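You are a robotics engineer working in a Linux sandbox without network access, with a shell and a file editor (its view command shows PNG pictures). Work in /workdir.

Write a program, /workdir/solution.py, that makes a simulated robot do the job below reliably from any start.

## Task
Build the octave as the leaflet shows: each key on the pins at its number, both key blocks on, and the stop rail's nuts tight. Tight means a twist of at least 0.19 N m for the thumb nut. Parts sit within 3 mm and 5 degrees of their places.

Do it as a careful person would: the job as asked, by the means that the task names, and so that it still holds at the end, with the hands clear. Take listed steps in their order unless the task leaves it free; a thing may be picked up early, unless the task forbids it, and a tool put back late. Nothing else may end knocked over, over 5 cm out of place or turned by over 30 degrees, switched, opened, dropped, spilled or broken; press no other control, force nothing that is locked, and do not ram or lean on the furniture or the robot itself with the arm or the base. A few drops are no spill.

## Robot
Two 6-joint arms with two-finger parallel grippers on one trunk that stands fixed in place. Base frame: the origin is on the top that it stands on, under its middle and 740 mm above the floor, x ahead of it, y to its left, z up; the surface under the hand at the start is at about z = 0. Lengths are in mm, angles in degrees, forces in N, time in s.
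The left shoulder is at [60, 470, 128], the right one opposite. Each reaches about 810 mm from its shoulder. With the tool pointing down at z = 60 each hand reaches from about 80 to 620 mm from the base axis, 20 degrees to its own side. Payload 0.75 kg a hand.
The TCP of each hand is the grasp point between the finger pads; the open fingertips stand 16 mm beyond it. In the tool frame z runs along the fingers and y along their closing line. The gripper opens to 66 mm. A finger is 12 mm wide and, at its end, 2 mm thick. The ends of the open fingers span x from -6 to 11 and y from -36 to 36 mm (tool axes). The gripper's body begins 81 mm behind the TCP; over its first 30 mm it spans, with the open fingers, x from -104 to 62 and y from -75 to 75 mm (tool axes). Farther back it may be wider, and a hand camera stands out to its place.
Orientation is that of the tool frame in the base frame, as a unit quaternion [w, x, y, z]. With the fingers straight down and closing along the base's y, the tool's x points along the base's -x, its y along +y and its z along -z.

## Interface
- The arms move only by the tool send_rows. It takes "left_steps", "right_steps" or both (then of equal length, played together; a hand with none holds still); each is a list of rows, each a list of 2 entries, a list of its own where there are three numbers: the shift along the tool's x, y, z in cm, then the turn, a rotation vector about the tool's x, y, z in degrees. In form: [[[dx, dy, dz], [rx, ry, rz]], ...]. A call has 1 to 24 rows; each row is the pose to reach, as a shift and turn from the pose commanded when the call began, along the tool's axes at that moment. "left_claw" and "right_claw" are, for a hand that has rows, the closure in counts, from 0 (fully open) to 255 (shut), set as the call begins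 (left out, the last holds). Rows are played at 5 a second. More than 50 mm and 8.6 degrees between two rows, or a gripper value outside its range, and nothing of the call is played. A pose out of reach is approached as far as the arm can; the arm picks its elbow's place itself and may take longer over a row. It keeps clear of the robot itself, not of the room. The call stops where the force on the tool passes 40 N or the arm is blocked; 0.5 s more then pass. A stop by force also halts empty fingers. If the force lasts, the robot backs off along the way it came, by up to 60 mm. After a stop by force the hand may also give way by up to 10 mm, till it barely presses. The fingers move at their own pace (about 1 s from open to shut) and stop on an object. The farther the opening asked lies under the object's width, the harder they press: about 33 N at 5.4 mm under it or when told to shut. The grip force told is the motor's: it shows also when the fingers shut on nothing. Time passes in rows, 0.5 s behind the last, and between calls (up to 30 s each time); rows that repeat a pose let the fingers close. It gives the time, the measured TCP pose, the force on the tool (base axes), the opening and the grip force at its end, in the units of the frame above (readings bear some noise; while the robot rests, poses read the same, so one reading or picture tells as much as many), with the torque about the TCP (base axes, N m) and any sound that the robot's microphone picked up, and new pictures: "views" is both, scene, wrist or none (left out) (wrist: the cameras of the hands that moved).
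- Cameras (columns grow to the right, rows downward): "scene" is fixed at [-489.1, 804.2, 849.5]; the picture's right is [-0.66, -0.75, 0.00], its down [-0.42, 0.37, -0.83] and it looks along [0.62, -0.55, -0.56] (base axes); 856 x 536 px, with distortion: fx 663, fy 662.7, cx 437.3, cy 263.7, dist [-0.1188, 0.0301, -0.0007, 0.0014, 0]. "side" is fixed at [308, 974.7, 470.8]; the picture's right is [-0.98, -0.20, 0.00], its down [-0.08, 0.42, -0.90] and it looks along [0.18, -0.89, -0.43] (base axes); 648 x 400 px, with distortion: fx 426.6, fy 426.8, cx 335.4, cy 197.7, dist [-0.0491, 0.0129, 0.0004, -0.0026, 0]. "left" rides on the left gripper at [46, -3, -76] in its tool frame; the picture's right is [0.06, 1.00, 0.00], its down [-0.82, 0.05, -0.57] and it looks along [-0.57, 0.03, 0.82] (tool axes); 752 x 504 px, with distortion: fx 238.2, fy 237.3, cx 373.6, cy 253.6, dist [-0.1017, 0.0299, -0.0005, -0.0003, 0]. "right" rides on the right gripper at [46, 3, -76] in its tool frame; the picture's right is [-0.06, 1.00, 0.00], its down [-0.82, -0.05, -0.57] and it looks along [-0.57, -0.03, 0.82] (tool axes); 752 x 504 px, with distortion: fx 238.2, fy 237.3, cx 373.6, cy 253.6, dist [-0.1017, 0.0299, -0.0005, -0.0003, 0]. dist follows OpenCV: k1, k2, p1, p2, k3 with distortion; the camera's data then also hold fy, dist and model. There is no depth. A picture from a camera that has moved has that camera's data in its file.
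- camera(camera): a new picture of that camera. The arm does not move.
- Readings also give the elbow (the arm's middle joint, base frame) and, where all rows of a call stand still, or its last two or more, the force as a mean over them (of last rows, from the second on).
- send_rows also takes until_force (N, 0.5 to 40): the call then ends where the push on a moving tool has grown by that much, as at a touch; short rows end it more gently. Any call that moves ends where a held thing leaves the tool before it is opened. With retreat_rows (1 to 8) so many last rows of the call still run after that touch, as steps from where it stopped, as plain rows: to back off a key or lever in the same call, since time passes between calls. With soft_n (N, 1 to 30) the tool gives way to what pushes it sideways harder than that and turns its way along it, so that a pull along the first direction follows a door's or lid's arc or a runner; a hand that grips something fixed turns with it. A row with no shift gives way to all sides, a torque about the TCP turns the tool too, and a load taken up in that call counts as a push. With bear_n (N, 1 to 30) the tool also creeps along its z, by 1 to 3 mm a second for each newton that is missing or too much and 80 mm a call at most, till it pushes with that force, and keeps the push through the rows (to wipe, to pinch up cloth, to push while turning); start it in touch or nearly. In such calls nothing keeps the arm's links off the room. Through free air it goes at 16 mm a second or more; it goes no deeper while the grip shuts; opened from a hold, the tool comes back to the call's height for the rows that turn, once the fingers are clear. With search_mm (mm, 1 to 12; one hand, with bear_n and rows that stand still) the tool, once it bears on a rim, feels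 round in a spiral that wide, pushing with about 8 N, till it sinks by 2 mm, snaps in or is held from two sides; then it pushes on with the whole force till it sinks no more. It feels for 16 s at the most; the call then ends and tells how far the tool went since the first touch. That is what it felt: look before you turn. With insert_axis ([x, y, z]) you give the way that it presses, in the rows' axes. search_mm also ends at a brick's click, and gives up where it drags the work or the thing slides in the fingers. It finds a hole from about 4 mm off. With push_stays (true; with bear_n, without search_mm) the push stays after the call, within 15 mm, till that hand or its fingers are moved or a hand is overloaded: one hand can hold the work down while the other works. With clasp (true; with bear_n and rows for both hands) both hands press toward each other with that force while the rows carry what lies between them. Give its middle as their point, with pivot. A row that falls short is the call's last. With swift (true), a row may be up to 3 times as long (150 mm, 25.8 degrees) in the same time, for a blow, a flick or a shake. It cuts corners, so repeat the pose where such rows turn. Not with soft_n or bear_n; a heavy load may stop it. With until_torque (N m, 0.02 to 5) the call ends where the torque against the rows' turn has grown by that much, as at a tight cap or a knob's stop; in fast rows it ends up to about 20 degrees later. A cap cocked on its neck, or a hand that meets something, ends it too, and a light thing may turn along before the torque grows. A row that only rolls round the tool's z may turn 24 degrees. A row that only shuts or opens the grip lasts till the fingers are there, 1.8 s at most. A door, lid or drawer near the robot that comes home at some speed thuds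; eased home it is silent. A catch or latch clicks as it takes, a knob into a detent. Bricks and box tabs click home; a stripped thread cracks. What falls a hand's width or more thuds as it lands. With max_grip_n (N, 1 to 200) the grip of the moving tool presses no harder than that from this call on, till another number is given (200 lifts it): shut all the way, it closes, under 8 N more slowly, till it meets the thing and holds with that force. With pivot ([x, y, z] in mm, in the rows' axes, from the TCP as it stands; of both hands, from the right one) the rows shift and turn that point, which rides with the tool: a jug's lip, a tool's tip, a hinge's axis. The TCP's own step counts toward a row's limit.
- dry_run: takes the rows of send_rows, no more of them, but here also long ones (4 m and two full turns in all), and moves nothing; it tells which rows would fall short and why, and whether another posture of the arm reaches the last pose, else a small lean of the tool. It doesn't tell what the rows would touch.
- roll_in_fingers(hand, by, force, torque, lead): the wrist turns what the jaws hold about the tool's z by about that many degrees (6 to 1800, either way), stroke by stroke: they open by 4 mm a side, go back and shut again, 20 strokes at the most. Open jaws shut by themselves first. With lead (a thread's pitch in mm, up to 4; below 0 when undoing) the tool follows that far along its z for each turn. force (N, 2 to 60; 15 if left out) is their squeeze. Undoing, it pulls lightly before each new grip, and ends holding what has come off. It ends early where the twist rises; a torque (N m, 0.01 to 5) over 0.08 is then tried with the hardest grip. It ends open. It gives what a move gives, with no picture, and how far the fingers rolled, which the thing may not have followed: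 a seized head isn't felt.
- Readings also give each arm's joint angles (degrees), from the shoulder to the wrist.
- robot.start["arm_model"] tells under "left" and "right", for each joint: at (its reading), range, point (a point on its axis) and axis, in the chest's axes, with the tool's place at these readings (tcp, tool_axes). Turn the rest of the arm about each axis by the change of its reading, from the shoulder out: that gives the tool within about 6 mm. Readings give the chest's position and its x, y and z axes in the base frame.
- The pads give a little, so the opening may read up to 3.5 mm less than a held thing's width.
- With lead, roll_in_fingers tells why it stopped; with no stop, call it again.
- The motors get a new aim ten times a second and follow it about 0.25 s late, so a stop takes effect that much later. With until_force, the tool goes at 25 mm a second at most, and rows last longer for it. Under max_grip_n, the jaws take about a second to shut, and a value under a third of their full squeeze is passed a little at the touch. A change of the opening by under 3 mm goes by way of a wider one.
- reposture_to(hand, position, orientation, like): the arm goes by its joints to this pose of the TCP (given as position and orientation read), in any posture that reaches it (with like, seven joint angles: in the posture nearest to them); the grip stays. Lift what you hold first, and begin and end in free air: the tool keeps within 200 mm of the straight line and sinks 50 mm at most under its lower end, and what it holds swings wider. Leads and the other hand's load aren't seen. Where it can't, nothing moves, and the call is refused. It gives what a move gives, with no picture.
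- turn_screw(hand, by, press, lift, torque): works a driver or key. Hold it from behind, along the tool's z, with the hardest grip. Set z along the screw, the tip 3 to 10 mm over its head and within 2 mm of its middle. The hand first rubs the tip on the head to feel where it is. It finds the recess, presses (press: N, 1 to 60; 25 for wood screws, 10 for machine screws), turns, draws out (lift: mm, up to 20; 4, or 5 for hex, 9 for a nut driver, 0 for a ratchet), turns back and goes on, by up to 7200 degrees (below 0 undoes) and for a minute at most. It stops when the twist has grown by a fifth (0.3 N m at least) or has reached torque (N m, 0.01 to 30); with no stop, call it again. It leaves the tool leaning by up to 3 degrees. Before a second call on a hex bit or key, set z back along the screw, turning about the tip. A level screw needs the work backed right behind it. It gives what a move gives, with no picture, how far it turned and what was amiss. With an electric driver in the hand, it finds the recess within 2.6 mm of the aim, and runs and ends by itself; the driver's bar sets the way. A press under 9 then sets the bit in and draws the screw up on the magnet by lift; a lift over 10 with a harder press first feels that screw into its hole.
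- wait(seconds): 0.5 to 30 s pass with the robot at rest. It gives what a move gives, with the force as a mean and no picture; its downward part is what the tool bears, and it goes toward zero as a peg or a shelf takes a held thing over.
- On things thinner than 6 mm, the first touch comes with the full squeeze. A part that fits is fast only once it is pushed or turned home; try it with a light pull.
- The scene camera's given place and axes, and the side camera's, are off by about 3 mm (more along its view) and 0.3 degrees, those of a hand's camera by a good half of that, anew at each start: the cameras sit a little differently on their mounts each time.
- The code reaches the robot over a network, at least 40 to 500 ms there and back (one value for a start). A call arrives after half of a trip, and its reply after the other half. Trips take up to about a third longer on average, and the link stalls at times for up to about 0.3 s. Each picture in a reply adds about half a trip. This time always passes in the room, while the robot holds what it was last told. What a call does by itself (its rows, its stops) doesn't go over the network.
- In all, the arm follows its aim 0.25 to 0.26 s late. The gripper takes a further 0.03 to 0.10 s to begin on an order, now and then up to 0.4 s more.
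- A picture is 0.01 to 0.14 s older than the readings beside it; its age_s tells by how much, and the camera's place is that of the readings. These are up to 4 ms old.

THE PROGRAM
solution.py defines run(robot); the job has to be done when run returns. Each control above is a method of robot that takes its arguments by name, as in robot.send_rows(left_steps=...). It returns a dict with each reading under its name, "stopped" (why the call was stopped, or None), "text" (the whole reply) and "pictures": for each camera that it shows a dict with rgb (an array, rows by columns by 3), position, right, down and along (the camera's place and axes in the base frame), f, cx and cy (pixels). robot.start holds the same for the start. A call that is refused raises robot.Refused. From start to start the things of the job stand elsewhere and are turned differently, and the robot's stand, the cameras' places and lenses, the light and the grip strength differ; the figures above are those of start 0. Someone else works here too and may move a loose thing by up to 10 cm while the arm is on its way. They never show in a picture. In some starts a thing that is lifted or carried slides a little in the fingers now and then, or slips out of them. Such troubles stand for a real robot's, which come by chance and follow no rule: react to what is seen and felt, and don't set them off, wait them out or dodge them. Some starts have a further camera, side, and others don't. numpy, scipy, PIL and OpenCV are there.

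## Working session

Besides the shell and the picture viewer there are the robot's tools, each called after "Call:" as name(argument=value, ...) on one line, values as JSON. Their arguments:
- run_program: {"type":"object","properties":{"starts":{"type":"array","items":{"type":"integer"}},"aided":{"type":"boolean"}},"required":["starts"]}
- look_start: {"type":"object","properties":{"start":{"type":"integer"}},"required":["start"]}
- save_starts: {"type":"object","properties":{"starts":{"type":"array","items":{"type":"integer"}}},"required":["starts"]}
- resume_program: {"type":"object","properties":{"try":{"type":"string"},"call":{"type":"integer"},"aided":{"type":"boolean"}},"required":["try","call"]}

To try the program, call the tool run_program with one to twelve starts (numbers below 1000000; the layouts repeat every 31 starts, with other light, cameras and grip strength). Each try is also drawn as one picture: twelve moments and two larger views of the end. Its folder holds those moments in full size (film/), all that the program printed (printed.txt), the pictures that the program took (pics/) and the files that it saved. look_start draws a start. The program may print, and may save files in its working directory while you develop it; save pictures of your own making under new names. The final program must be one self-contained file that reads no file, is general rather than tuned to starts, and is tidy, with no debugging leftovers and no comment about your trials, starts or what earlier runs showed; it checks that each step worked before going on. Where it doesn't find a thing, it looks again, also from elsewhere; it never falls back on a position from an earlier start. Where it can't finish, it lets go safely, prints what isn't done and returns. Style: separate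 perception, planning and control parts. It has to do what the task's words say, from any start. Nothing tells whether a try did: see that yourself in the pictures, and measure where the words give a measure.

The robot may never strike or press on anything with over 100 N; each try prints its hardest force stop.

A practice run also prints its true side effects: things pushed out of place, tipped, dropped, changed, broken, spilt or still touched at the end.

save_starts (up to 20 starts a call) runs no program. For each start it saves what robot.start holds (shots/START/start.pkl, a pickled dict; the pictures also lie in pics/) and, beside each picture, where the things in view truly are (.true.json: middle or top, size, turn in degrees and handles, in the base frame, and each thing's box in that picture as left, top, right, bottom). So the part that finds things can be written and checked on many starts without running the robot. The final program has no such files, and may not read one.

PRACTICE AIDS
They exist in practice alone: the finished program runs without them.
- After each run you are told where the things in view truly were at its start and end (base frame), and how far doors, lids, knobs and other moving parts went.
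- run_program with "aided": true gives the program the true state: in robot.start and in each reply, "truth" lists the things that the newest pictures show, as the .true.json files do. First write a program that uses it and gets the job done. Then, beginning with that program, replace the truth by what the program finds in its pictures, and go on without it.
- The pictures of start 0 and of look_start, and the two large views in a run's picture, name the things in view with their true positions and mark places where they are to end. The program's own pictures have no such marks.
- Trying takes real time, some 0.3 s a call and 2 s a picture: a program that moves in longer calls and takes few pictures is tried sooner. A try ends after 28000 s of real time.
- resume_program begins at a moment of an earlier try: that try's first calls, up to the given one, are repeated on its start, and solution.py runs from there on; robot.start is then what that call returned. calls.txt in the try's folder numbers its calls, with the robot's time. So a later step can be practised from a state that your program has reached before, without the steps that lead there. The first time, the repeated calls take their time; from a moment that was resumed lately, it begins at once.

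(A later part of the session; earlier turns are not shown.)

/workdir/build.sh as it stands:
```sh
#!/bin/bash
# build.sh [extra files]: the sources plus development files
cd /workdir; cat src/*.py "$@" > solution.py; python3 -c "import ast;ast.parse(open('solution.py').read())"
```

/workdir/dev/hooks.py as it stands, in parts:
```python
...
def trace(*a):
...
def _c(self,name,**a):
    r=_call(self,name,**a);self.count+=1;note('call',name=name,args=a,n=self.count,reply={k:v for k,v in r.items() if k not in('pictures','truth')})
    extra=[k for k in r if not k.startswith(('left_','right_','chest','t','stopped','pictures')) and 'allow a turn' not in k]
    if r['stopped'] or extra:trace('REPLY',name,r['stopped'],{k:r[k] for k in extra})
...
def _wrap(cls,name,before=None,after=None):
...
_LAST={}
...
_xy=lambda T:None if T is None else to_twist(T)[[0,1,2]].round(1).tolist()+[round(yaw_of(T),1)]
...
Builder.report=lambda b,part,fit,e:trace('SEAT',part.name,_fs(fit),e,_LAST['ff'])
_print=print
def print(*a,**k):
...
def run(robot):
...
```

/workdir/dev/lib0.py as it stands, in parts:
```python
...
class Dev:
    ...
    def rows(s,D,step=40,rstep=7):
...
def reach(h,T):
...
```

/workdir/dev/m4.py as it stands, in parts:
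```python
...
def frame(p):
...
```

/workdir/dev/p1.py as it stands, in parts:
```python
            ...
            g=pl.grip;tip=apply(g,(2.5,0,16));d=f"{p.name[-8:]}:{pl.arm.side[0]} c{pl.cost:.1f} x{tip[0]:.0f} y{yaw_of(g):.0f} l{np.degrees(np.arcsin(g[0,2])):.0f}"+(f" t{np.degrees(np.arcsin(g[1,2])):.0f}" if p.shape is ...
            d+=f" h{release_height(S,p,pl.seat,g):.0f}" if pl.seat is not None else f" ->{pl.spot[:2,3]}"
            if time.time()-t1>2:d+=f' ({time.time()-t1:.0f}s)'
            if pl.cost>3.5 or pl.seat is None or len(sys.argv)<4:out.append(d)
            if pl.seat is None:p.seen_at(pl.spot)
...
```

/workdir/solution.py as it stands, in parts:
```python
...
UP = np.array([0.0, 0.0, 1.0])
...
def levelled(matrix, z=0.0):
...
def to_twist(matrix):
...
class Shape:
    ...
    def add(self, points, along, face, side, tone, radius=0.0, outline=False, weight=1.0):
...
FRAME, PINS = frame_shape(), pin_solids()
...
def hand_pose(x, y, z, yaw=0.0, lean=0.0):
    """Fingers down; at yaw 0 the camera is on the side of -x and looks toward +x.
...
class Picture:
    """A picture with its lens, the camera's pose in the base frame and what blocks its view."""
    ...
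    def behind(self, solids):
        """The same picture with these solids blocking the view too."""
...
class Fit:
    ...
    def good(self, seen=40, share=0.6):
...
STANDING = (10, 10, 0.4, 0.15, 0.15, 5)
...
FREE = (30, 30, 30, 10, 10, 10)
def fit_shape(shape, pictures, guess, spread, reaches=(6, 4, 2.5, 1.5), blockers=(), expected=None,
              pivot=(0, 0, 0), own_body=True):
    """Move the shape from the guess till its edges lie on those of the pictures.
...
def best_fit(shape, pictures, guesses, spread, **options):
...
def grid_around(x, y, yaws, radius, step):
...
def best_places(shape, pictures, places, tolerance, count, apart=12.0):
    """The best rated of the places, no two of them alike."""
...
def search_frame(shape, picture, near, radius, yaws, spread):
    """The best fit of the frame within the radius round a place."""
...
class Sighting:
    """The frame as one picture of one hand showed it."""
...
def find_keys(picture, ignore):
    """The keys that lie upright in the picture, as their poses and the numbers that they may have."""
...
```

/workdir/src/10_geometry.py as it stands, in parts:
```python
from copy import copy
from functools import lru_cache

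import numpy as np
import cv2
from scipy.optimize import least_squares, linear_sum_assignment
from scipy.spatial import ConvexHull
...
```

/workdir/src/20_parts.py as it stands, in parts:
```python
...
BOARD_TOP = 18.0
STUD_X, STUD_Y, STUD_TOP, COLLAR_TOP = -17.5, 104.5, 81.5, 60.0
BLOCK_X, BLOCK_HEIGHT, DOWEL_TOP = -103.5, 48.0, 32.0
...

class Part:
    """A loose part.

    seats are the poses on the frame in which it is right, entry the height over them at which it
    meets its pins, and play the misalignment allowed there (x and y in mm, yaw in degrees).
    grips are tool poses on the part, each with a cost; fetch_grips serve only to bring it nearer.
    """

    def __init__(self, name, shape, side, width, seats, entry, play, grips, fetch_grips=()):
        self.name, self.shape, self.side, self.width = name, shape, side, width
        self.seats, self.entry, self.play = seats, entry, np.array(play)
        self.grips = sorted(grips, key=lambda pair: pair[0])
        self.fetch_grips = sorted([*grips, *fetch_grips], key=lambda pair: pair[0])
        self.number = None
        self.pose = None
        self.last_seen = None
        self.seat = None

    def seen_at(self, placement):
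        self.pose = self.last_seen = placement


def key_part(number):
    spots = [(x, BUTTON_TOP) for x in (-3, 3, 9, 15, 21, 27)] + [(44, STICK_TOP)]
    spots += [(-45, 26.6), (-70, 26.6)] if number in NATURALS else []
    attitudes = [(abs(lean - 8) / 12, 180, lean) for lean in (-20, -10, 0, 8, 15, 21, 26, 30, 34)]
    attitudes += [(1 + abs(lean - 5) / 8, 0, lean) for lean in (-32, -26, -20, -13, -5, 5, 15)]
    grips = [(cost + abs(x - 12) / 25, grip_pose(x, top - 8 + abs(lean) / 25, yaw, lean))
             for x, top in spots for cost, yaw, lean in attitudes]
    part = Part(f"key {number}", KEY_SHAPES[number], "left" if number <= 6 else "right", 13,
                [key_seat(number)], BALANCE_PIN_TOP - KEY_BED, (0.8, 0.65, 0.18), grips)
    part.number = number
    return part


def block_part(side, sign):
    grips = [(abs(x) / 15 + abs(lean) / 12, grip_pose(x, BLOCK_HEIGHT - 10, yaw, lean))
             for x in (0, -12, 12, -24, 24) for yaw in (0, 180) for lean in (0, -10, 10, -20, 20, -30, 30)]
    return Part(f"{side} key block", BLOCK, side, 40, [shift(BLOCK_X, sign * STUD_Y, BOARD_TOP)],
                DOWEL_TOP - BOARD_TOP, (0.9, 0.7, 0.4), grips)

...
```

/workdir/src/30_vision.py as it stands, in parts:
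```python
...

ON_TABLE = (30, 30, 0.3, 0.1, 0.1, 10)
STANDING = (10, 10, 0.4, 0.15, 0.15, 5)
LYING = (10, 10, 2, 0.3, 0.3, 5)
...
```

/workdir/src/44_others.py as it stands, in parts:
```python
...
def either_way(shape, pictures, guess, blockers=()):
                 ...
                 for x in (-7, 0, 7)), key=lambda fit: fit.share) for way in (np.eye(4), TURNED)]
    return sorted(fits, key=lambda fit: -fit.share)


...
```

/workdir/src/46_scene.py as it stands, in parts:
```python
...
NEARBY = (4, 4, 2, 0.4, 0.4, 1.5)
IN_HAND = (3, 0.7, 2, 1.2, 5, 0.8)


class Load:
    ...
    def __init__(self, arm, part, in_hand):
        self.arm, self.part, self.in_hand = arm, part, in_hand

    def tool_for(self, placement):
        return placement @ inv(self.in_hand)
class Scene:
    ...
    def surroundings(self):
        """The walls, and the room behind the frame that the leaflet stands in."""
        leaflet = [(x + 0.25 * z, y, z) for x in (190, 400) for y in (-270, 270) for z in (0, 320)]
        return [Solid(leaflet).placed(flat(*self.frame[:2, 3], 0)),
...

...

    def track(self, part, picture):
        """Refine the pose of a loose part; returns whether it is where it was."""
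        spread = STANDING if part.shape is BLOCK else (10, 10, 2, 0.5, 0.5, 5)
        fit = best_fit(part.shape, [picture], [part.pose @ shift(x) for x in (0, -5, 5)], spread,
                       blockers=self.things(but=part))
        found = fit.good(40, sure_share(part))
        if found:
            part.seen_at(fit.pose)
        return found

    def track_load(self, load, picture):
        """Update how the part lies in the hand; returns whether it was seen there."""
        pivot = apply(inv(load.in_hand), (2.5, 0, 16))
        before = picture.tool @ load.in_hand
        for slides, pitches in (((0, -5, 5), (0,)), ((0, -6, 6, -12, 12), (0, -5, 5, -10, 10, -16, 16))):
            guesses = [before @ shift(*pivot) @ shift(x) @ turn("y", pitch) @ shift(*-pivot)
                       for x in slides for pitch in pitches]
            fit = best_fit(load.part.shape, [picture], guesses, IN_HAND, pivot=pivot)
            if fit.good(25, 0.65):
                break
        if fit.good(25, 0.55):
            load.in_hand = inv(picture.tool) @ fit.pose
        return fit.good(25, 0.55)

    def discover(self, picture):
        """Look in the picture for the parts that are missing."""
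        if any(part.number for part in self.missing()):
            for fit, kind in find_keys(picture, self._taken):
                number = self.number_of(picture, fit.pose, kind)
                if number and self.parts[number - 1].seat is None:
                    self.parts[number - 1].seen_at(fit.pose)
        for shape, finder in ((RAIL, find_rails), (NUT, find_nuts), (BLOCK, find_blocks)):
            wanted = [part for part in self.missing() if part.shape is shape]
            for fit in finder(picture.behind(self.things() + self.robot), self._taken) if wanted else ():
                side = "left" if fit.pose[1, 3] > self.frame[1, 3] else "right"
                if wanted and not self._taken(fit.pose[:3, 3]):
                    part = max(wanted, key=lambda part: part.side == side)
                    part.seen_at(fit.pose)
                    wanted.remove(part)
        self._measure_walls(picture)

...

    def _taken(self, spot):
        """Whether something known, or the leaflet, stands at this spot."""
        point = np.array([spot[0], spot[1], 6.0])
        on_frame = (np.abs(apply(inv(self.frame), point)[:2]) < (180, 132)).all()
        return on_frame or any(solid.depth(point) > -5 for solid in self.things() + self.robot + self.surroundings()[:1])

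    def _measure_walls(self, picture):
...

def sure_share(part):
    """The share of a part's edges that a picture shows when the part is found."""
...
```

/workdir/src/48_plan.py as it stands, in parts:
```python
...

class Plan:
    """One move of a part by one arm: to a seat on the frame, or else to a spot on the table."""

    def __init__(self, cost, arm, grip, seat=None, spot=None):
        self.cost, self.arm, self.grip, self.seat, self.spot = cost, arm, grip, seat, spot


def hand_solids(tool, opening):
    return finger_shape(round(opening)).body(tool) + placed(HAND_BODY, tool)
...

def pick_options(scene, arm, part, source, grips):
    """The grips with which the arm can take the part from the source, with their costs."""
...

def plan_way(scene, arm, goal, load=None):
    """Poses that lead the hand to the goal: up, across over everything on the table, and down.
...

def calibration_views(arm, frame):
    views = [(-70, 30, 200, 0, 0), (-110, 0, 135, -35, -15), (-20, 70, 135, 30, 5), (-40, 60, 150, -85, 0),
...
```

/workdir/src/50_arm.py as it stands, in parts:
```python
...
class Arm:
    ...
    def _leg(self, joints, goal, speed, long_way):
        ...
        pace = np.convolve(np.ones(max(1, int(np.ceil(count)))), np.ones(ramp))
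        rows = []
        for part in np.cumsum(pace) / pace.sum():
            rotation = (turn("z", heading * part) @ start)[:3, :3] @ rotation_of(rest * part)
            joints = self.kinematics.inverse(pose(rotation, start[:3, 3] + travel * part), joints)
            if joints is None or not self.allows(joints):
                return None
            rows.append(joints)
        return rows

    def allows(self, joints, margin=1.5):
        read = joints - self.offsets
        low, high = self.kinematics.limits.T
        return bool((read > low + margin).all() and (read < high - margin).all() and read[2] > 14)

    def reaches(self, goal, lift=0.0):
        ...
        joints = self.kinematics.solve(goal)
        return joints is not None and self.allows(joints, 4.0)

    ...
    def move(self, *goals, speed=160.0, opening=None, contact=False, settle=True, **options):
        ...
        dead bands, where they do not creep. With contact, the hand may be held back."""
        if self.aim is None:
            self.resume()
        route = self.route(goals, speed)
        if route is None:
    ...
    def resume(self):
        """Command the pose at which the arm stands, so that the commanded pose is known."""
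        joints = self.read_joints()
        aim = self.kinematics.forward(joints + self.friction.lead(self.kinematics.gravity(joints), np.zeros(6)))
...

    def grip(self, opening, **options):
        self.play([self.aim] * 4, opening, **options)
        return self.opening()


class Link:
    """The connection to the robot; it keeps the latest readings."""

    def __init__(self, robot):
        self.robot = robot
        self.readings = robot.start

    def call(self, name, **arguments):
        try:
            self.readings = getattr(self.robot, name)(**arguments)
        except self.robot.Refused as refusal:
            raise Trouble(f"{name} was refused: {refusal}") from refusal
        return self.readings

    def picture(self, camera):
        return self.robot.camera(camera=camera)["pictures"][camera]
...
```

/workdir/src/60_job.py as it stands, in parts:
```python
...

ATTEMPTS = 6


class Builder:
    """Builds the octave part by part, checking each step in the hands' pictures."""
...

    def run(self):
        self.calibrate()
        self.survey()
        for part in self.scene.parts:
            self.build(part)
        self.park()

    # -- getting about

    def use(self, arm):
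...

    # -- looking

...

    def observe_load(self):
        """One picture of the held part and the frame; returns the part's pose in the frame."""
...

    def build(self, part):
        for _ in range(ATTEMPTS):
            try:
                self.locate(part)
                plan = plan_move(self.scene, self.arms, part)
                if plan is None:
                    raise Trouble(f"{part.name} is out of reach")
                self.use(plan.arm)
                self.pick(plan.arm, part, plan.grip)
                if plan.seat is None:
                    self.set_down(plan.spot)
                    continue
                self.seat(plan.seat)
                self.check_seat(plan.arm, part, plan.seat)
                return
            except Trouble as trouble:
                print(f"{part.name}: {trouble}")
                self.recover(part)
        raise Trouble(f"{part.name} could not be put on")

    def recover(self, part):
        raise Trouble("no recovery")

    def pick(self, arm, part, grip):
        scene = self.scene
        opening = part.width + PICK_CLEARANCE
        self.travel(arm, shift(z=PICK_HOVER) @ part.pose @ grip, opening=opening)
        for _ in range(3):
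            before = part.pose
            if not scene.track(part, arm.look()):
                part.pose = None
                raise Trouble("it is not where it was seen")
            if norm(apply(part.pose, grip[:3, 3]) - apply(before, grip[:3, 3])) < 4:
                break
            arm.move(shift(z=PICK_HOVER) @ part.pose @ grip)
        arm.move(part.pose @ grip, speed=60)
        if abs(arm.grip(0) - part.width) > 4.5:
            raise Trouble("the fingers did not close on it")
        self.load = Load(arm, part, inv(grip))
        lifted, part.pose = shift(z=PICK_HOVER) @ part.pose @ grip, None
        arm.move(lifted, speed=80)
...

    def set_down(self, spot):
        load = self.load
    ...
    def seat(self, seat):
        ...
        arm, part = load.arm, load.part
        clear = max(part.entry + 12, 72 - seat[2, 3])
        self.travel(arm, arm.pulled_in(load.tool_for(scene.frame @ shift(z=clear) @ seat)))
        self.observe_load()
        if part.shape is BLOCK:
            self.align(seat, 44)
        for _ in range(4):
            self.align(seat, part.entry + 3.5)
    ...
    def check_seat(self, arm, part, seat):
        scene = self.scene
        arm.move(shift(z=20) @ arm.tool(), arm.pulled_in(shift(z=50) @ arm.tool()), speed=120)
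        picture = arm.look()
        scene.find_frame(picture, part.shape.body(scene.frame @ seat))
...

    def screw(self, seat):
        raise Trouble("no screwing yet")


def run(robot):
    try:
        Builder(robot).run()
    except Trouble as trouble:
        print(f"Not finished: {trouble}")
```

```bash
cd /workdir; python3 - <<'EOF'
import re
def sub(fn,a,b,n=1):
    s=open(fn).read();assert s.count(a)>=1,(fn,a);open(fn,'w').write(s.replace(a,b) if n==0 else s.replace(a,b,n))
f='src/20_parts.py'
sub(f,"-17.5, 104.5, 81.5, 60.0","-17.5, 104.5, 81.5, 58.0")
s=open(f).read();i=s.index("class Part:")
s=s[:i]+'''class Part:
    """A loose part.

    place is its pose on the frame, and turns are the yaws that leave it looking the same.
    entry is the height over its place at which it meets its pins, and play the misalignment
    allowed there (x and y in mm, yaw in degrees). grips are tool poses on the part, each with
    a cost; fetch_grips serve only to bring it nearer.
    """

    def __init__(self, name, shape, side, width, place, entry, play, grips, fetch_grips=(), turns=(0,)):
        self.name, self.shape, self.side, self.width = name, shape, side, width
        self.turns = [turn("z", yaw) for yaw in turns]
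        self.seats = [place @ turned for turned in self.turns]
        self.entry, self.play = entry, np.array(play)
        self.grips = sorted(grips, key=lambda pair: pair[0])
        self.fetch_grips = sorted([*grips, *fetch_grips], key=lambda pair: pair[0])
        self.number = None
        self.pose = None
        self.last_seen = None
        self.seat = None

    def seen_at(self, placement):
        self.pose = self.last_seen = placement


def key_part(number):
    spots = [(x, BUTTON_TOP) for x in (-3, 3, 9, 15, 21, 27)] + [(44, STICK_TOP)]
    spots += [(-45, 26.6), (-70, 26.6)] if number in NATURALS else []
    attitudes = [(abs(lean - 8) / 12, 180, lean) for lean in (-20, -10, 0, 8, 15, 21, 26, 30, 34)]
    attitudes += [(1 + abs(lean - 5) / 8, 0, lean) for lean in (-32, -26, -20, -13, -5, 5, 15)]
    grips = [(cost + abs(x - 12) / 25, grip_pose(x, top - 8 + abs(lean) / 25, yaw, lean))
             for x, top in spots for cost, yaw, lean in attitudes]
    part = Part(f"key {number}", KEY_SHAPES[number], "left" if number <= 6 else "right", 13,
                key_seat(number), BALANCE_PIN_TOP - KEY_BED, (0.8, 0.65, 0.18), grips)
    part.number = number
    return part


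def block_part(side, sign):
    """The grips for seating keep the block's square end in the camera's view."""
    def grips(spots):
        return [(abs(x) / 15 + abs(lean) / 12, grip_pose(x, BLOCK_HEIGHT - 13, yaw, lean))
                for x, yaw in spots for lean in (0, -10, 10, -20, 20, -30, 30)]
    return Part(f"{side} key block", BLOCK, side, 40, shift(BLOCK_X, sign * STUD_Y, BOARD_TOP),
                DOWEL_TOP - BOARD_TOP, (0.9, 0.7, 0.4),
                grips([(-24, 0), (-12, 0), (0, 0), (12, 0), (24, 0), (18, 180), (28, 180)]),
                grips([(-28, 180), (-14, 180), (0, 180)]))


def rail_part():
    """The grips for seating keep both of the rail's holes in the camera's view."""
    grips = [(abs(x + 55) / 20 + abs(lean - 5) / 12, grip_pose(x, 2.5 + abs(lean) / 15, 0, lean))
             for x in (-55, -68) for lean in (-30, -20, -10, 0, 10, 20, 30)]
    anywhere = [(1 + abs(x) / 40 + abs(lean) / 12 + abs(tilt) / 3, grip_pose(x, 3 + abs(lean) / 15 + abs(tilt) / 6, 0, lean, tilt))
                for x in (0, -50, 50) for lean in (-25, 0, 25) for tilt in (-20, -15, -9, 0, 9, 15, 20)]
    return Part("stop rail", RAIL, "left", 14, flat(STUD_X, 0, 90, COLLAR_TOP), STUD_TOP - COLLAR_TOP,
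                (0.5, 0.5, 0.15), grips, anywhere, (0, 180))


def nut_part(side, sign):
    def grips(leans):
        return [(abs(lean) / 10, grip_pose(0, 2.5 + abs(lean) / 12, 0, lean, centred=True)) for lean in leans]
    return Part(f"{side} thumb nut", NUT, "right", 26, shift(STUD_X, sign * STUD_Y, COLLAR_TOP + RAIL_HEIGHT),
                STUD_TOP - COLLAR_TOP - RAIL_HEIGHT, (0.6, 0.6, 180), grips([0]), grips([10, 20, 30, -10, -20]),
                range(0, 360, 30))


def parts_in_order():
    sides = (("left", 1), ("right", -1))
    return [*map(key_part, KEYS), *(block_part(*side) for side in sides), rail_part(),
            *(nut_part(*side) for side in sides[::-1])]


'''
open(f,'w').write(s)

f='src/48_plan.py'
s=open(f).read()
i=s.index("class Plan:");j=s.index("def hand_solids")
s=s[:i]+'''class Plan:
    """One move of a part by one arm, from its source to a seat on the frame or else to a free spot."""

    def __init__(self, cost, arm, source, grip, seat=None, spot=None):
        self.cost, self.arm, self.source, self.grip, self.seat, self.spot = cost, arm, source, grip, seat, spot


'''+s[j:]
i=s.index("def pick_options");j=s.index("def plan_way")
s=s[:i]+'''def pick_options(scene, arm, part, placement, grips):
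    """The ways in which the arm can take the part lying so, the plainest grips first:
    the grip's own cost, the whole cost, the part's pose as it is gripped, and the grip."""
    obstacles = scene.obstacles(but=part) + scene.surroundings()
    for cost, grip in grips:
        for source in (placement @ turned for turned in part.turns):
            if arm.reaches(source @ grip, PICK_HOVER):
                yield cost, cost + crowding(source @ grip, part.width + PICK_CLEARANCE, obstacles), source, grip


def plan_seating(scene, arm, part, placement):
    """The best way for this arm to bring the part lying so to its seat, or None."""
    best = None
    for least, cost, source, grip in pick_options(scene, arm, part, placement, part.grips):
        if best and least >= best.cost:
            break
        for seat in part.seats:
            if (best is None or cost < best.cost) and arm.reaches(scene.frame @ seat @ grip, part.entry + 10):
                total = cost + seating_cost(scene, part, seat, grip)
                if best is None or total < best.cost:
                    best = Plan(total, arm, source, grip, seat=seat)
    return best


def seating_cost(scene, part, seat, grip):
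    if part.shape is NUT:
        return (1 + unit(seat[:2, 3]) @ seat[:2, 0]) / 2
    highest = 11.0 if part.number else 6.0
    height = release_height(scene, part, seat, grip)
    body = gap(placed(HAND_BODY, seat @ grip), scene.assembly.solids + PINS, 12.0)
    return 0.1 * height + max(0.0, height - highest) + 0.05 * (12 - body) ** 2


def free_spots(scene, part, yaws, near):
    """Poses on the table where the part would lie clear of everything, the nearest first."""
    obstacles = scene.obstacles(but=part) + scene.surroundings()
    spots = [flat(x, y, yaw) for x in range(150, 500, 30) for y in range(-450, 451, 30) for yaw in yaws]
    for spot in sorted(spots, key=lambda spot: norm(spot[:2, 3] - near)):
        if not scene.on_frame(spot[:3, 3]) and gap(part.shape.body(spot), obstacles, 25.0) >= 25.0:
            yield spot


def stopovers(scene, part, taker):
    """Where the part can be laid down for the arm that is to seat it. For a nut, the top of a
    key block may be the only such place that both hands reach."""
    seat = scene.frame @ part.seats[0]
    near = (260, scene.frame[1, 3] + taker.outward * (170 if part.shape is NUT else 260))
    yaws = range(0, 360, 45) if part.shape is NUT else [yaw_of(seat) + yaw for yaw in (0, 180, 90)]
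    spots = list(islice(free_spots(scene, part, yaws, near), 80))
    for block in scene.parts if part.shape is NUT else ():
        if block.shape is BLOCK and block.seat is not None:
            spots += [scene.frame @ block.seat @ flat(10, 0, yaw, BLOCK_HEIGHT) for yaw in yaws]
    return spots


def plan_fetch(scene, arms, part):
    """The best way to bring the part to a spot from which it can be seated, or None."""
    seat = scene.frame @ part.seats[0]
    if part.shape is NUT:
        taker = min(arms, key=lambda arm: norm(arm.kinematics.shoulder - seat[:3, 3]))
    else:
        taker = next(arm for arm in arms if arm.side == part.side)
    options = {}
    for arm in arms:
        for _, cost, source, grip in pick_options(scene, arm, part, part.pose, part.fetch_grips):
            key = (arm, id(grip)) if part.shape is NUT else len(options)
            if key not in options or cost < options[key].cost:
                options[key] = Plan(cost, arm, source, grip)
    obstacles = scene.obstacles(but=part) + scene.surroundings()
    best = None
    for rank, spot in enumerate(stopovers(scene, part, taker)):
        for option in sorted(options.values(), key=lambda option: option.cost):
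            cost, tool = option.cost + 0.02 * rank, spot @ option.grip
            if best and cost >= best.cost:
                break
            if option.arm.reaches(tool, PICK_HOVER):
                cost += crowding(tool, part.width + PICK_CLEARANCE, obstacles)
                onward = plan_seating(scene, taker, part, spot) if best is None or cost < best.cost else None
                if onward and onward.cost < 10:
                    best = Plan(cost, option.arm, option.source, option.grip, spot=spot)
    return best


def plan_move(scene, arms, part):
    plans = [plan_seating(scene, arm, part, part.pose) for arm in arms]
    direct = min(filter(None, plans), key=lambda plan: plan.cost + 2 * (plan.arm.side != part.side), default=None)
    if direct and direct.cost < 10:
        return direct
    fetch = plan_fetch(scene, arms, part)
    return fetch if fetch and (direct is None or fetch.cost + 3 < direct.cost) else direct


'''+s[j:]
open(f,'w').write(s)
sub('src/10_geometry.py',"from functools import lru_cache\n","from functools import lru_cache\nfrom itertools import islice\n")
sub('src/10_geometry.py',"least_squares, linear_sum_assignment","least_squares")
sub('src/30_vision.py',"ON_TABLE = (30, 30, 0.3, 0.1, 0.1, 10)\n","")
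f='src/46_scene.py'
sub(f,'''    def _taken(self, spot):
        """Whether something known, or the leaflet, stands at this spot."""
        point = np.array([spot[0], spot[1], 6.0])
        on_frame = (np.abs(apply(inv(self.frame), point)[:2]) < (180, 132)).all()
        return on_frame or any(solid.depth(point) > -5 for solid in self.things() + self.robot + self.surroundings()[:1])
''','''    def on_frame(self, point):
        return (np.abs(apply(inv(self.frame), point)[:2]) < (180, 132)).all()

    def _taken(self, spot):
        """Whether something known, or the leaflet, stands at this spot, or it is off the table."""
        point = np.array([spot[0], spot[1], 6.0])
        beyond = point[0] > self.back_wall + 30 or point[1] < self.right_wall - 60
        solids = self.things() + self.robot + self.surroundings()[:1]
        return beyond or self.on_frame(point) or any(solid.depth(point) > -5 for solid in solids)
''')
EOF
cd dev; sed -i 's/pl.seat,g):.0f}" if/pl.seat,g):.0f}" if/; s/->{pl.spot\[:2,3\]}/->{pl.spot[:3,3].round()}/; s/if pl.cost>3.5 or/if pl.cost>6 or/' p1.py
(timeout 560 python3 p1.py 0 1 2 3 4 5 6 7 8 9 10 11 12 13 14 15 > /tmp/p1a.txt 2>&1 & timeout 560 python3 p1.py 16 17 18 19 20 21 22 23 24 25 26 27 28 29 30 > /tmp/p1b.txt 2>&1; wait); cut -c1-300 /tmp/p1a.txt /tmp/p1b.txt
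```

```text
0 6s key 6:l c6.2 x15 y-0 l34 h13 | humb nut:r c2.2 x-2 y180 l0 ->[284.  44.  66.]
1 8s ey block:r c8.8 x12 y180 l-20 h8 | humb nut:r c3.1 x-2 y180 l-10 ->[299.  72.  66.] (3s)
2 7s humb nut:r c3.9 x-2 y180 l-20 ->[285.  99.  66.] (3s)
3 7s humb nut:r c3.1 x-2 y180 l-10 ->[258.  61.  66.] (2s)
4 6s humb nut:r c2.3 x-2 y180 l-10 ->[240. 120.   0.]
5 8s humb nut:r c3.1 x-2 y180 l-10 ->[283.  60.  66.] (3s)
6 8s key 5:l c6.1 x-3 y-0 l21 h14 | humb nut:r c2.2 x-2 y180 l0 ->[252.  47.  66.] (3s)
7 8s humb nut:r c2.7 x-2 y180 l20 ->[210. 150.   0.] (3s)
8 8s humb nut:r c3.1 x-2 y180 l-10 ->[289.  68.  66.] (4s)
9 6s humb nut:r c2.3 x-2 y180 l-10 ->[240. 120.   0.]
10 9s humb nut:r c3.1 x-2 y180 l-10 ->[294.  71.  66.] (4s)
11 7s humb nut:r c2.9 x-2 y180 l20 ->[210. 150.   0.] (2s)
12 6s humb nut:r c3.9 x-2 y180 l-20 ->[256. 112.  66.]
13 6s humb nut:r c2.3 x-2 y180 l-10 ->[240. 120.   0.]
14 6s humb nut:r c3.9 x-2 y180 l-20 ->[299. 112.  66.] (2s)
15 6s humb nut:r c2.2 x-2 y180 l0 ->[270.  48.  66.]
16 8s top rail:l c3.1 x0 y180 l25 t0 ->[270. 210.   0.] | humb nut:r c2.3 x-2 y180 l-10 ->[240. 120.   0.]
17 8s top rail:l c6.0 x0 y-180 l0 t-15 ->[270. 210.   0.] | humb nut:r c2.2 x-2 y180 l0 ->[237.  48.  66.] (2s)
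18 5s humb nut:r c4.8 x-2 y180 l-30 ->[308. 126.  66.]
19 10s top rail:l c6.0 x0 y-180 l0 t-15 ->[270. 210.   0.] | humb nut:r c3.1 x-2 y180 l-10 ->[292.  73.  66.] (4s)
20 8s humb nut:r c3.9 x-2 y180 l-20 ->[294. 110.  66.] (3s)
21 7s humb nut:r c2.5 x-2 y180 l10 ->[180. 120.   0.] (3s)
22 7s humb nut:r c2.3 x-2 y180 l-10 ->[240. 120.   0.]
23 9s humb nut:r c3.1 x-2 y180 l-10 ->[273.  70.  66.] (4s)
24 6s humb nut:r c3.9 x-2 y180 l-20 ->[243. 102.  66.] (2s)
25 6s humb nut:r c2.2 x-2 y180 l-10 ->[240. 120.   0.]
26 7s humb nut:r c3.1 x-2 y180 l20 ->[210. 150.   0.]
27 7s ey block:r c6.2 x-24 y180 l20 h8 | humb nut:r c4.0 x-2 y180 l-20 ->[210. 121.  66.]
28 8s humb nut:r c2.8 x-2 y180 l20 ->[210. 150.   0.] (3s)
29 6s humb nut:r c2.1 x-2 y180 l-10 ->[240. 120.   0.]
30 8s humb nut:r c2.3 x-2 y180 l-10 ->[240. 120.   0.]
```

```bash
cd /workdir; python3 - <<'EOF'
def sub(fn,a,b,n=1):
    s=open(fn).read();assert s.count(a)>=1,(fn,a);open(fn,'w').write(s.replace(a,b) if n==0 else s.replace(a,b,n))
f='src/46_scene.py'
s=open(f).read()
i=s.index("    def track(self");j=s.index("    def on_frame")
s=s[:i]+'''    def track(self, part, picture):
        """Refine the pose of a loose part; returns whether it is about where it was."""
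        spread = STANDING if part.shape is BLOCK else (10, 10, 2, 0.5, 0.5, 5)
        things = self.things(but=part)
        for offsets, enough in (((0,), 0.93), ((0, -5, 5), 0.85), ((0, -5, 5, -11, 11), 0)):
            guesses = [part.pose @ shift(x, y) for x in offsets for y in offsets]
            fit = best_fit(part.shape, [picture], guesses, spread, blockers=things)
            if fit.good(40, enough):
                break
        other = part.number and self.number_of(picture, fit.pose, KEYS) not in (None, part.number)
        found = fit.good(40, 0.7 if part.shape is BLOCK else 0.78) and not other
        if found:
            part.seen_at(fit.pose)
        return found

    def track_load(self, load, picture):
        """Update how the part lies in the hand; returns whether it was seen there."""
        pivot = apply(inv(load.in_hand), (2.5, 0, 16))
        before = picture.tool @ load.in_hand
        spread = NUT_IN_HAND if load.part.shape is NUT else IN_HAND
        fit = fit_shape(load.part.shape, [picture], before, spread, (4, 2.5, 1.5), pivot=pivot)
        for slides, drops, pitches in (((0, -4, 4), (0, -4), (0,)), ((0, -6, 6), (0, -3, -7), (0, -5, 5, -10, 10, -16, 16))):
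            if fit.good(25, load.share - 0.06):
                break
            guesses = [before @ shift(*pivot) @ shift(x, 0, z) @ turn("y", pitch) @ shift(*-pivot)
                       for x in slides for z in drops for pitch in pitches]
            other = best_fit(load.part.shape, [picture], guesses, spread, pivot=pivot)
            fit = other if other.good(25, fit.share + 0.04) else fit
        if fit.good(25, 0.55):
            load.in_hand, load.share = inv(picture.tool) @ fit.pose, fit.share
        return fit.good(25, 0.55)

    def discover(self, picture):
        """Look in the picture for the parts that are missing. Returns what needs a closer look:
        the shapes and poses of blocks, and of keys whose number could not be read."""
        wanted = {part.shape for part in self.missing()}
        hints = []
        for fit, kind in find_keys(picture, self._taken) if wanted - {BLOCK, RAIL, NUT} else ():
            if not self.name_key(picture, fit.pose, kind):
                hints.append((KEY_SHAPES[kind[0]], fit.pose))
        for shape, finder in ((RAIL, find_rails), (NUT, find_nuts), (BLOCK, find_blocks)):
            for fit in finder(picture.behind(self.things() + self.robot), self._taken) if shape in wanted else ():
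                if shape is BLOCK:
                    hints.append((shape, fit.pose))
                else:
                    self.assign(shape, fit.pose)
        self._measure_walls(picture)
        return hints

    def assign(self, shape, placement):
        """Take the thing that lies there for a missing part of that shape, by its side if there are two."""
        side = "left" if placement[1, 3] > self.frame[1, 3] else "right"
        wanted = [part for part in self.missing() if part.shape is shape]
        if wanted and not self._taken(placement[:3, 3]):
            max(wanted, key=lambda part: part.side == side).seen_at(placement)

    def name_key(self, picture, placement, kind):
        """Take the key that lies there for the one whose number it bears; returns whether that was legible."""
        number = self.number_of(picture, placement, kind)
        if number and self.parts[number - 1].seat is None:
            self.parts[number - 1].seen_at(placement)
        return number is not None

    def examine(self, shape, placement, pictures):
        """Settle from closer pictures what a hint is; returns whether they were enough for that."""
        if shape is not BLOCK:
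            keys = find_keys(pictures[-1], lambda spot: norm(spot[:2] - placement[:2, 3]) > 40)
            return any([self.name_key(pictures[-1], fit.pose, kind) for fit, kind in keys])
        best, other = either_way(BLOCK, pictures, placement, self.things())
        sure = best.good(80, 0.68) and end_share(best) > end_share(other) + 0.25 / len(pictures)
        if sure:
            self.assign(BLOCK, best.pose)
        return sure or best.share < 0.45

    @staticmethod
    def number_of(picture, key, kind):
        """The number printed on a key, if the picture shows it beyond doubt."""
        matches, worth = read_label(picture, key)
        second, best = sorted(kind, key=lambda number: matches[number - 1])[-2:]
        clear = worth > 0.25 and matches[best - 1] > max(0.8, matches[second - 1] + 0.025)
        return best if clear else None

'''+s[j:]
s=s[:s.index("def sure_share")]
s=s.replace('''IN_HAND = (3, 0.7, 2, 1.2, 5, 0.8)
''','''IN_HAND = (3, 0.7, 2, 1.2, 5, 0.8)
NUT_IN_HAND = (2, 0.7, 2, 0.2, 0.5, 0.1)
''').replace('''        self.arm, self.part, self.in_hand = arm, part, in_hand
''','''        self.arm, self.part, self.in_hand = arm, part, in_hand
        self.share = 0.95
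''').replace("for x in (190, 400) for y","for x in (182, 400) for y")
open(f,'w').write(s)

f='src/44_others.py'
sub(f,'''    return sorted(fits, key=lambda fit: -fit.share)
''','''    return sorted(fits, key=lambda fit: -fit.share - end_share(fit))


def end_share(fit):
    """The share of the samples near a long part's ends that lie on edges."""
    hits = np.concatenate([m.hits(fit.pose)[np.abs(m.points[:, 0]) > 55] for m in fit.matches])
    return hits.sum() / (len(hits) + 3)
''')

f='src/48_plan.py'
sub(f,'''def calibration_views''','''def close_views(scene, arm, shape, placement):
    """Hand poses that show a key's number from above, or a block's profile from its sides."""
    if shape is BLOCK:
        target, distance = apply(placement, (0, 0, 30)), 105
        attitudes = [(yaw + side, lean) for yaw, lean in ((0, -30), (0, -15), (35, -25), (-35, -25), (0, 0))
                     for side in (90, -90)]
    else:
        target, distance = apply(placement, (35, 0, STICK_TOP)), 110
        attitudes = [(yaw, lean) for lean in (0, -20, 20) for yaw in (90, -90, 0, 180)]
    obstacles = scene.obstacles() + scene.surroundings()
    for yaw, lean in attitudes:
        view = hand_pose(*target, yaw_of(placement) + yaw, lean) @ shift(z=-distance)
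        near = arm.pulled_in(view)
        if norm(near[:3, 3] - view[:3, 3]) < 40 and crowding(near, FULL_OPENING, obstacles) < 0.1 and arm.reaches(shift(z=-5) @ near):
            yield near


def calibration_views''')

f='src/50_arm.py'
sub(f,'''            if joints is None or not self.allows(joints):
                return None
            rows.append(joints)''','''            if joints is None or self.slack(joints) < least:
                return None
            rows.append(joints)''')
sub(f,'''        rows = []
        for part in np.cumsum''','''        rows, least = [], min(1.5, self.slack(joints) - 0.5)
        for part in np.cumsum''')
sub(f,'''    def allows(self, joints, margin=1.5):
        read = joints - self.offsets
        low, high = self.kinematics.limits.T
        return bool((read > low + margin).all() and (read < high - margin).all() and read[2] > 14)
''','''    def slack(self, joints):
        """How far the joints stay from their limits, and the elbow from being straight."""
        read = joints - self.offsets
        low, high = self.kinematics.limits.T
        return min(*(read - low), *(high - read), read[2] - 12)
''')
sub(f,"self.allows(joints, 4.0)","self.slack(joints) > 4")
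sub(f,'''        if self.aim is None:
            self.resume()
        route''','''        self.resume()
        route''')
sub(f,'''        """Command the pose at which the arm stands, so that the commanded pose is known."""
''','''        """If the commanded pose is not known, command the one at which the arm stands."""
        if self.aim is not None:
            return
''')
sub(f,'''    def grip(self, opening, **options):
        self.play([self.aim] * 4, opening, **options)
        return self.opening()
''','''    def grip(self, opening, **options):
        self.resume()
        self.play([self.aim] * 4, opening, **options)
        return self.opening()

    def wrist(self):
        """The wrist's roll; it grows as the hand turns clockwise, seen from behind."""
        return self.read_joints()[5] * np.sign(self.kinematics.axes[5] @ self.kinematics.home_tool[:3, 2])

    def roll(self, degrees, step=22.0):
        """Turn the hand about its own axis; returns the torque with which it then twists on."""
        self.resume()
        count = int(abs(degrees) / step) + 1
        angles = [degrees * min(1.0, (i + 1) / count) for i in range(count + 2)]
        reply = self.link.call("send_rows", **{f"{self.side}_steps": [[[0, 0, 0], [0, 0, angle]] for angle in angles]})
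        self.aim = None if reply["stopped"] else self.aim @ turn("z", degrees)
        if reply["stopped"]:
            raise Trouble(f"the {self.side} hand was stopped: {reply['stopped']}")
        return -self.read_pose()[:3, 2] @ self.reading("wrist_torque")
''')

f='src/60_job.py'
s=open(f).read()
i=s.index("    def run(self):");j=s.index("    # -- getting about")
s=s[:i]+'''    def run(self):
        self.calibrate()
        for arm in self.arms[::-1]:
            self.search(arm, viewpoints(arm), [part for part in self.scene.parts if part.side == arm.side])
        for part in self.scene.parts:
            self.build(part)
        self.park()

'''+s[j:]
i=s.index("    # -- looking");j=s.index("    def observe_load")
s=s[:i]+'''    def look_from(self, arm, view):
        self.use(arm)
        self.travel(arm, view, opening=FULL_OPENING)
        return arm.look()

    # -- looking

    def calibrate(self):
        scene = self.scene
        data = self.link.robot.start["pictures"]["scene"]
        places = grid_around(370, 0, np.arange(-15, 16, 3.0), 150, 6)
        scene.frame = best_places(FRAME, [Picture(data, camera_pose(data))], places, 2, 1)[0]
        sightings = []
        for arm in self.arms:
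            for i in range(len(calibration_views(arm, scene.frame))):
                picture = self.look_from(arm, calibration_views(arm, scene.frame)[i])
                fit = fit_shape(FRAME, [picture], scene.frame, FREE, (12, 8, 5, 3, 2, 1.5))
                if not fit.good(60, 0.75):
                    yaws = yaw_of(scene.frame) + np.arange(-15, 16, 3.0)
                    fit = search_frame(FRAME, picture, scene.frame[:2, 3], 90, yaws, FREE)
                if fit.good(60, 0.7):
                    sightings.append(Sighting(arm, picture, fit))
                    scene.frame, _ = calibrate(self.arms, sightings, scene.frame)

    def search(self, arm, views, parts):
        """Look from one view after the other till the parts are found."""
        examined = []
        for view in views:
            if all(part.pose is not None for part in parts):
                return
            for shape, place in self.scene.discover(self.look_from(arm, view)):
                if all(norm(place[:2, 3] - other[:2, 3]) > 20 for other in examined):
                    pictures = []
                    for close in islice(close_views(self.scene, arm, shape, place), 4):
                        examined.append(place)
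                        pictures.append(self.look_from(arm, close))
                        if self.scene.examine(shape, place, pictures):
                            break

    def locate(self, part):
        """Look round, nearest first, till the part is found."""
        on_left = part.side == "left" if part.last_seen is None else part.last_seen[1, 3] > self.scene.frame[1, 3]
        for arm in self.arms if on_left else self.arms[::-1]:
            self.search(arm, viewpoints(arm, part.last_seen), [part])
        if part.pose is None:
            raise Trouble(f"{part.name} was not found")

'''+s[j:]
i=s.index("    def build(self");j=s.index("    def set_down")
s=s[:i]+'''    def build(self, part):
        for _ in range(ATTEMPTS):
            try:
                self.locate(part)
                plan = plan_move(self.scene, self.arms, part)
                if plan is None:
                    raise Trouble("it is out of reach")
                part.pose = plan.source
                self.use(plan.arm)
                self.pick(plan.arm, part, plan.grip)
                if plan.seat is None:
                    self.set_down(plan.spot)
                    continue
                self.seat(plan.seat)
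                self.check_seat(plan.arm, part, plan.seat)
                return
            except Trouble as trouble:
                print(f"{part.name}: {trouble}")
                self.recover(part)
        raise Trouble(f"{part.name} could not be put on")

    def recover(self, part):
        """After a failed step, lay down what the hand still holds and lift it clear."""
        arm, load = self.active, self.load
        if load and arm.opening() > part.width - 5:
            self.lift(arm, 50)
            if self.scene.track_load(load, arm.look()):
                return self.set_down(levelled(part.last_seen, max(0.0, part.last_seen[2, 3])))
        if load:
            part.last_seen = levelled(arm.tool() @ load.in_hand)
        self.load = part.pose = None
        arm.grip(max(arm.opening(), part.width + RELEASE_CLEARANCE))
        self.lift(arm, 50)

    def lift(self, arm, height):
        tool = arm.tool()
        arm.move(arm.pulled_in(shift(z=height / 2) @ tool), arm.pulled_in(shift(z=height) @ tool), speed=100)

    def pick(self, arm, part, grip):
        scene = self.scene
        opening = part.width + PICK_CLEARANCE
        self.travel(arm, shift(z=PICK_HOVER) @ part.pose @ grip, opening=opening)
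        for _ in range(3):
            before = part.pose
            if not scene.track(part, arm.look()):
                raise Trouble("it is not where it was seen")
            if norm(apply(part.pose, grip[:3, 3]) - apply(before, grip[:3, 3])) < 4:
                break
            arm.move(shift(z=PICK_HOVER) @ part.pose @ grip)
        arm.move(part.pose @ grip, speed=60)
        if abs(arm.grip(0) - part.width) > 4.5:
            raise Trouble("the fingers did not close on it")
        self.load = Load(arm, part, inv(arm.tool()) @ part.pose)
        self.load.in_hand[1, 3] = inv(grip)[1, 3]
        lifted, part.pose = shift(z=PICK_HOVER) @ part.pose @ grip, None
        arm.move(lifted, speed=80)
        if not scene.track_load(self.load, arm.look()):
            raise Trouble("it is not in the hand")

'''+s[j:]
s=s.replace("clear = max(part.entry + 12, 72 - seat[2, 3])","clear = max(part.entry + 12, STUD_TOP + 6 - seat[2, 3])")
s=s.replace('''        if part.shape is BLOCK:
            self.align(seat, 44)
''','''        if part.shape is BLOCK:
            self.align(seat, 44)
''')
s=s.replace('''        arm.move(shift(z=20) @ arm.tool(), arm.pulled_in(shift(z=50) @ arm.tool()), speed=120)
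''','''        self.lift(arm, 50)
''')
s=s.replace('''    def screw(self, seat):
        raise Trouble("no screwing yet")
''','''    def screw(self, seat):
        load, scene = self.load, self.scene
        arm, part = load.arm, load.part
        self.lower(seat, THREAD_START - 1)
        self.load = None
        stud = scene.frame @ seat
        arm.grip(0, max_grip_n=12)
        for stroke in range(16):
            twist = arm.roll(WRIST_SWING - arm.wrist())
            self.note("stroke", stroke, twist, arm.wrist(), arm.opening(), to_twist(inv(arm.aim) @ arm.read_pose()), arm.reading("ft_force"))
            if twist > 0.12:
                break
            arm.grip(part.width + 10)
            arm.roll(-2 * WRIST_SWING)
            picture = arm.look()
            fit = best_fit(NUT, [picture], [stud @ shift(z=h) for h in (0, 3, 6)], (1, 1, 4, 0.3, 0.3, 0.1))
            self.note("nut", fit.share, to_twist(inv(stud) @ fit.pose)[:3], "tool", to_twist(inv(stud) @ arm.tool())[:3])
            tips = max(4.5, THREAD_START + 2 - 2 * stroke)
            arm.move(hand_pose(*stud[:2, 3], stud[2, 3] + tips + 16, yaw_of(arm.tool()) + 180), speed=30)
            arm.grip(0)
        arm.grip(part.width + 10)
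        arm.roll(-100)
        arm.grip(0, max_grip_n=200)
        for step in range(20):
            twist = arm.roll(3)
            self.note("final", step, twist, arm.wrist(), arm.opening(), to_twist(inv(arm.aim) @ arm.read_pose())[5], self.link.readings.get("sound"))
            if twist > (0.35 if seat[1, 3] < 0 else 0.9):
                break
        arm.grip(part.width + 10)

    def note(self, *what):
        pass
''').replace("ATTEMPTS = 6\n","ATTEMPTS = 6\nTHREAD_START = 7.5\nWRIST_SWING = 150.0\n")
open(f,'w').write(s)
sub('dev/hooks.py',"_print=print","""Builder.note=lambda b,*a:trace(*[round(x,3) if isinstance(x,float) else x for x in a])
_wrap(None,'either_way',after=lambda r,sh,pics,*a:_LAST.__setitem__('ew',[(f.seen,round(f.share,2),round(end_share(f),2),round(yaw_of(f.pose))) for f in r]))
_wrap(Scene,'examine',after=lambda r,s,sh,pl,pics:trace('examine','block' if sh is BLOCK else 'key',_xy(pl),r,_LAST.get('ew') if sh is BLOCK else ''))
_print=print""")
sub('dev/hooks.py',"extra=[k for k in r if not k.startswith(('left_','right_','chest','t','stopped','pictures'))","extra=[k for k in r if k not in('t','text','truth') and not k.startswith(('left_','right_','chest','stopped','pictures'))")
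EOF
./build.sh dev/hooks.py; python3 -m pyflakes solution.py 2>&1 | head; sed -n '/def seat/,/def report/p' src/60_job.py
```

```text
python3.13: No module named pyflakes
    def seat(self, seat):
        load, scene = self.load, self.scene
        arm, part = load.arm, load.part
        clear = max(part.entry + 12, STUD_TOP + 6 - seat[2, 3])
        self.travel(arm, arm.pulled_in(load.tool_for(scene.frame @ shift(z=clear) @ seat)))
        self.observe_load()
        if part.shape is BLOCK:
            self.align(seat, 44)
        for _ in range(4):
            self.align(seat, part.entry + 3.5)
            if part.shape is NUT:
                return self.screw(seat)
            if self.lower(seat, part.entry - 8) and self.lower(seat, release_height(scene, part, seat, inv(load.in_hand))):
                self.let_go(part.width + RELEASE_CLEARANCE)
                return
        raise Trouble("it does not go onto its pins")

    def check_seat(self, arm, part, seat):
        scene = self.scene
        self.lift(arm, 50)
        picture = arm.look()
        scene.find_frame(picture, part.shape.body(scene.frame @ seat))
        guesses = [scene.frame @ shift(z=height) @ seat for height in (0, 4, 8, 12)]
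        fit = best_fit(part.shape, [picture], guesses, (1, 1, 4, 1, 2, 1), blockers=scene.things())
        error = to_twist(inv(scene.frame @ seat) @ fit.pose)
        self.report(part, fit, error)
        if not fit.good(25, 0.6) or norm(error[:3]) > 3.5 or norm(error[3:]) > 1.5:
            raise Trouble("it does not sit right")
        scene.set_seat(part, seat)

    def report(self, *what):
```

```bash
cd /workdir; for s in 0 7 16 25; do stat -c '%y %n' runs/008_start$s/im000_left.png runs/008_start$s/trace.txt runs/008_start$s/film.png runs/008_start$s/solution.py| cut -c12-19,36-; done
python3 - <<'EOF'
def sub(fn,a,b,n=1):
    s=open(fn).read();assert s.count(a)>=1,(fn,a);open(fn,'w').write(s.replace(a,b) if n==0 else s.replace(a,b,n))
sub('src/20_parts.py',"BLOCK_HEIGHT - 13","BLOCK_HEIGHT - 11")
sub('src/60_job.py',"""            if self.lower(seat, part.entry - 8) and self.lower(seat, release_height(scene, part, seat, inv(load.in_hand))):
""","""            lowest = release_height(scene, part, seat, inv(load.in_hand))
            if all(self.lower(seat, height) for height in [part.entry - 8] * (lowest < part.entry - 10) + [lowest]):
""")
EOF
./build.sh dev/hooks.py
```

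```text
09:25:21 runs/008_start0/im000_left.png
09:39:50 runs/008_start0/trace.txt
00:00:00 runs/008_start0/film.png
09:25:12 runs/008_start0/solution.py
09:25:23 runs/008_start7/im000_left.png
09:36:05 runs/008_start7/trace.txt
00:00:00 runs/008_start7/film.png
09:25:11 runs/008_start7/solution.py
09:25:15 runs/008_start16/im000_left.png
09:30:54 runs/008_start16/trace.txt
00:00:00 runs/008_start16/film.png
09:25:07 runs/008_start16/solution.py
09:25:21 runs/008_start25/im000_left.png
09:34:55 runs/008_start25/trace.txt
00:00:00 runs/008_start25/film.png
09:25:12 runs/008_start25/solution.py
```

```bash
cd /workdir; cat > dev/skip.py <<'EOF'


# ---- experiment: carry on after failures; starts from 62 on skip the keys ----
import os as _os,re as _re
_m=_re.search(r'start(\d+)',_os.getcwd());_START=int(_m.group(1)) if _m else -1
ATTEMPTS=4
def _run2(self):
    trace('cwd',_os.getcwd())
    self.calibrate()
    for arm in self.arms[::-1]:
        self.search(arm, viewpoints(arm), [part for part in self.scene.parts if part.side == arm.side])
    fails=0
    for part in self.scene.parts[12 if _START>=62 else 0:]:
        try:self.build(part)
        except Trouble as t:
            print('GAVE UP',t);fails+=1
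            if self.load or fails>1:return
    self.park()
Builder.run=_run2
EOF
./build.sh dev/hooks.py dev/skip.py
cat > dev/names.py <<'EOF'
import ast,builtins,sys
src=open(sys.argv[1] if len(sys.argv)>1 else '/workdir/solution.py').read();t=ast.parse(src)
defined=set(dir(builtins));attrs=set();used=set();usedattr=set();top=set()
for n in ast.walk(t):
    if isinstance(n,(ast.FunctionDef,ast.ClassDef)):defined.add(n.name);attrs.add(n.name)
    elif isinstance(n,ast.Name):(used if isinstance(n.ctx,ast.Load) else defined).add(n.id)
    elif isinstance(n,ast.arg):defined.add(n.arg)
    elif isinstance(n,ast.alias):defined.add(n.asname or n.name);top.add(n.asname or n.name)
    elif isinstance(n,ast.ExceptHandler) and n.name:defined.add(n.name)
    elif isinstance(n,ast.Attribute):(usedattr if isinstance(n.ctx,ast.Load) else attrs).add(n.attr)
for n in t.body:
    if isinstance(n,ast.Assign):top|={m.id for x in n.targets for m in ast.walk(x) if isinstance(m,ast.Name)}
print('undefined',used-defined);print('unused',sorted(a for a in (attrs|top)-used-usedattr if not a.startswith('_')))
own={n.attr for n in ast.walk(t) if isinstance(n,ast.Attribute) and isinstance(n.value,ast.Name) and n.value.id in('self','scene','arm','part','load','plan','fit','picture')}
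print('unknown attrs',own-attrs-top-defined)
EOF
python3 dev/names.py
```

```text
undefined set()
unused []
unknown attrs set()
```

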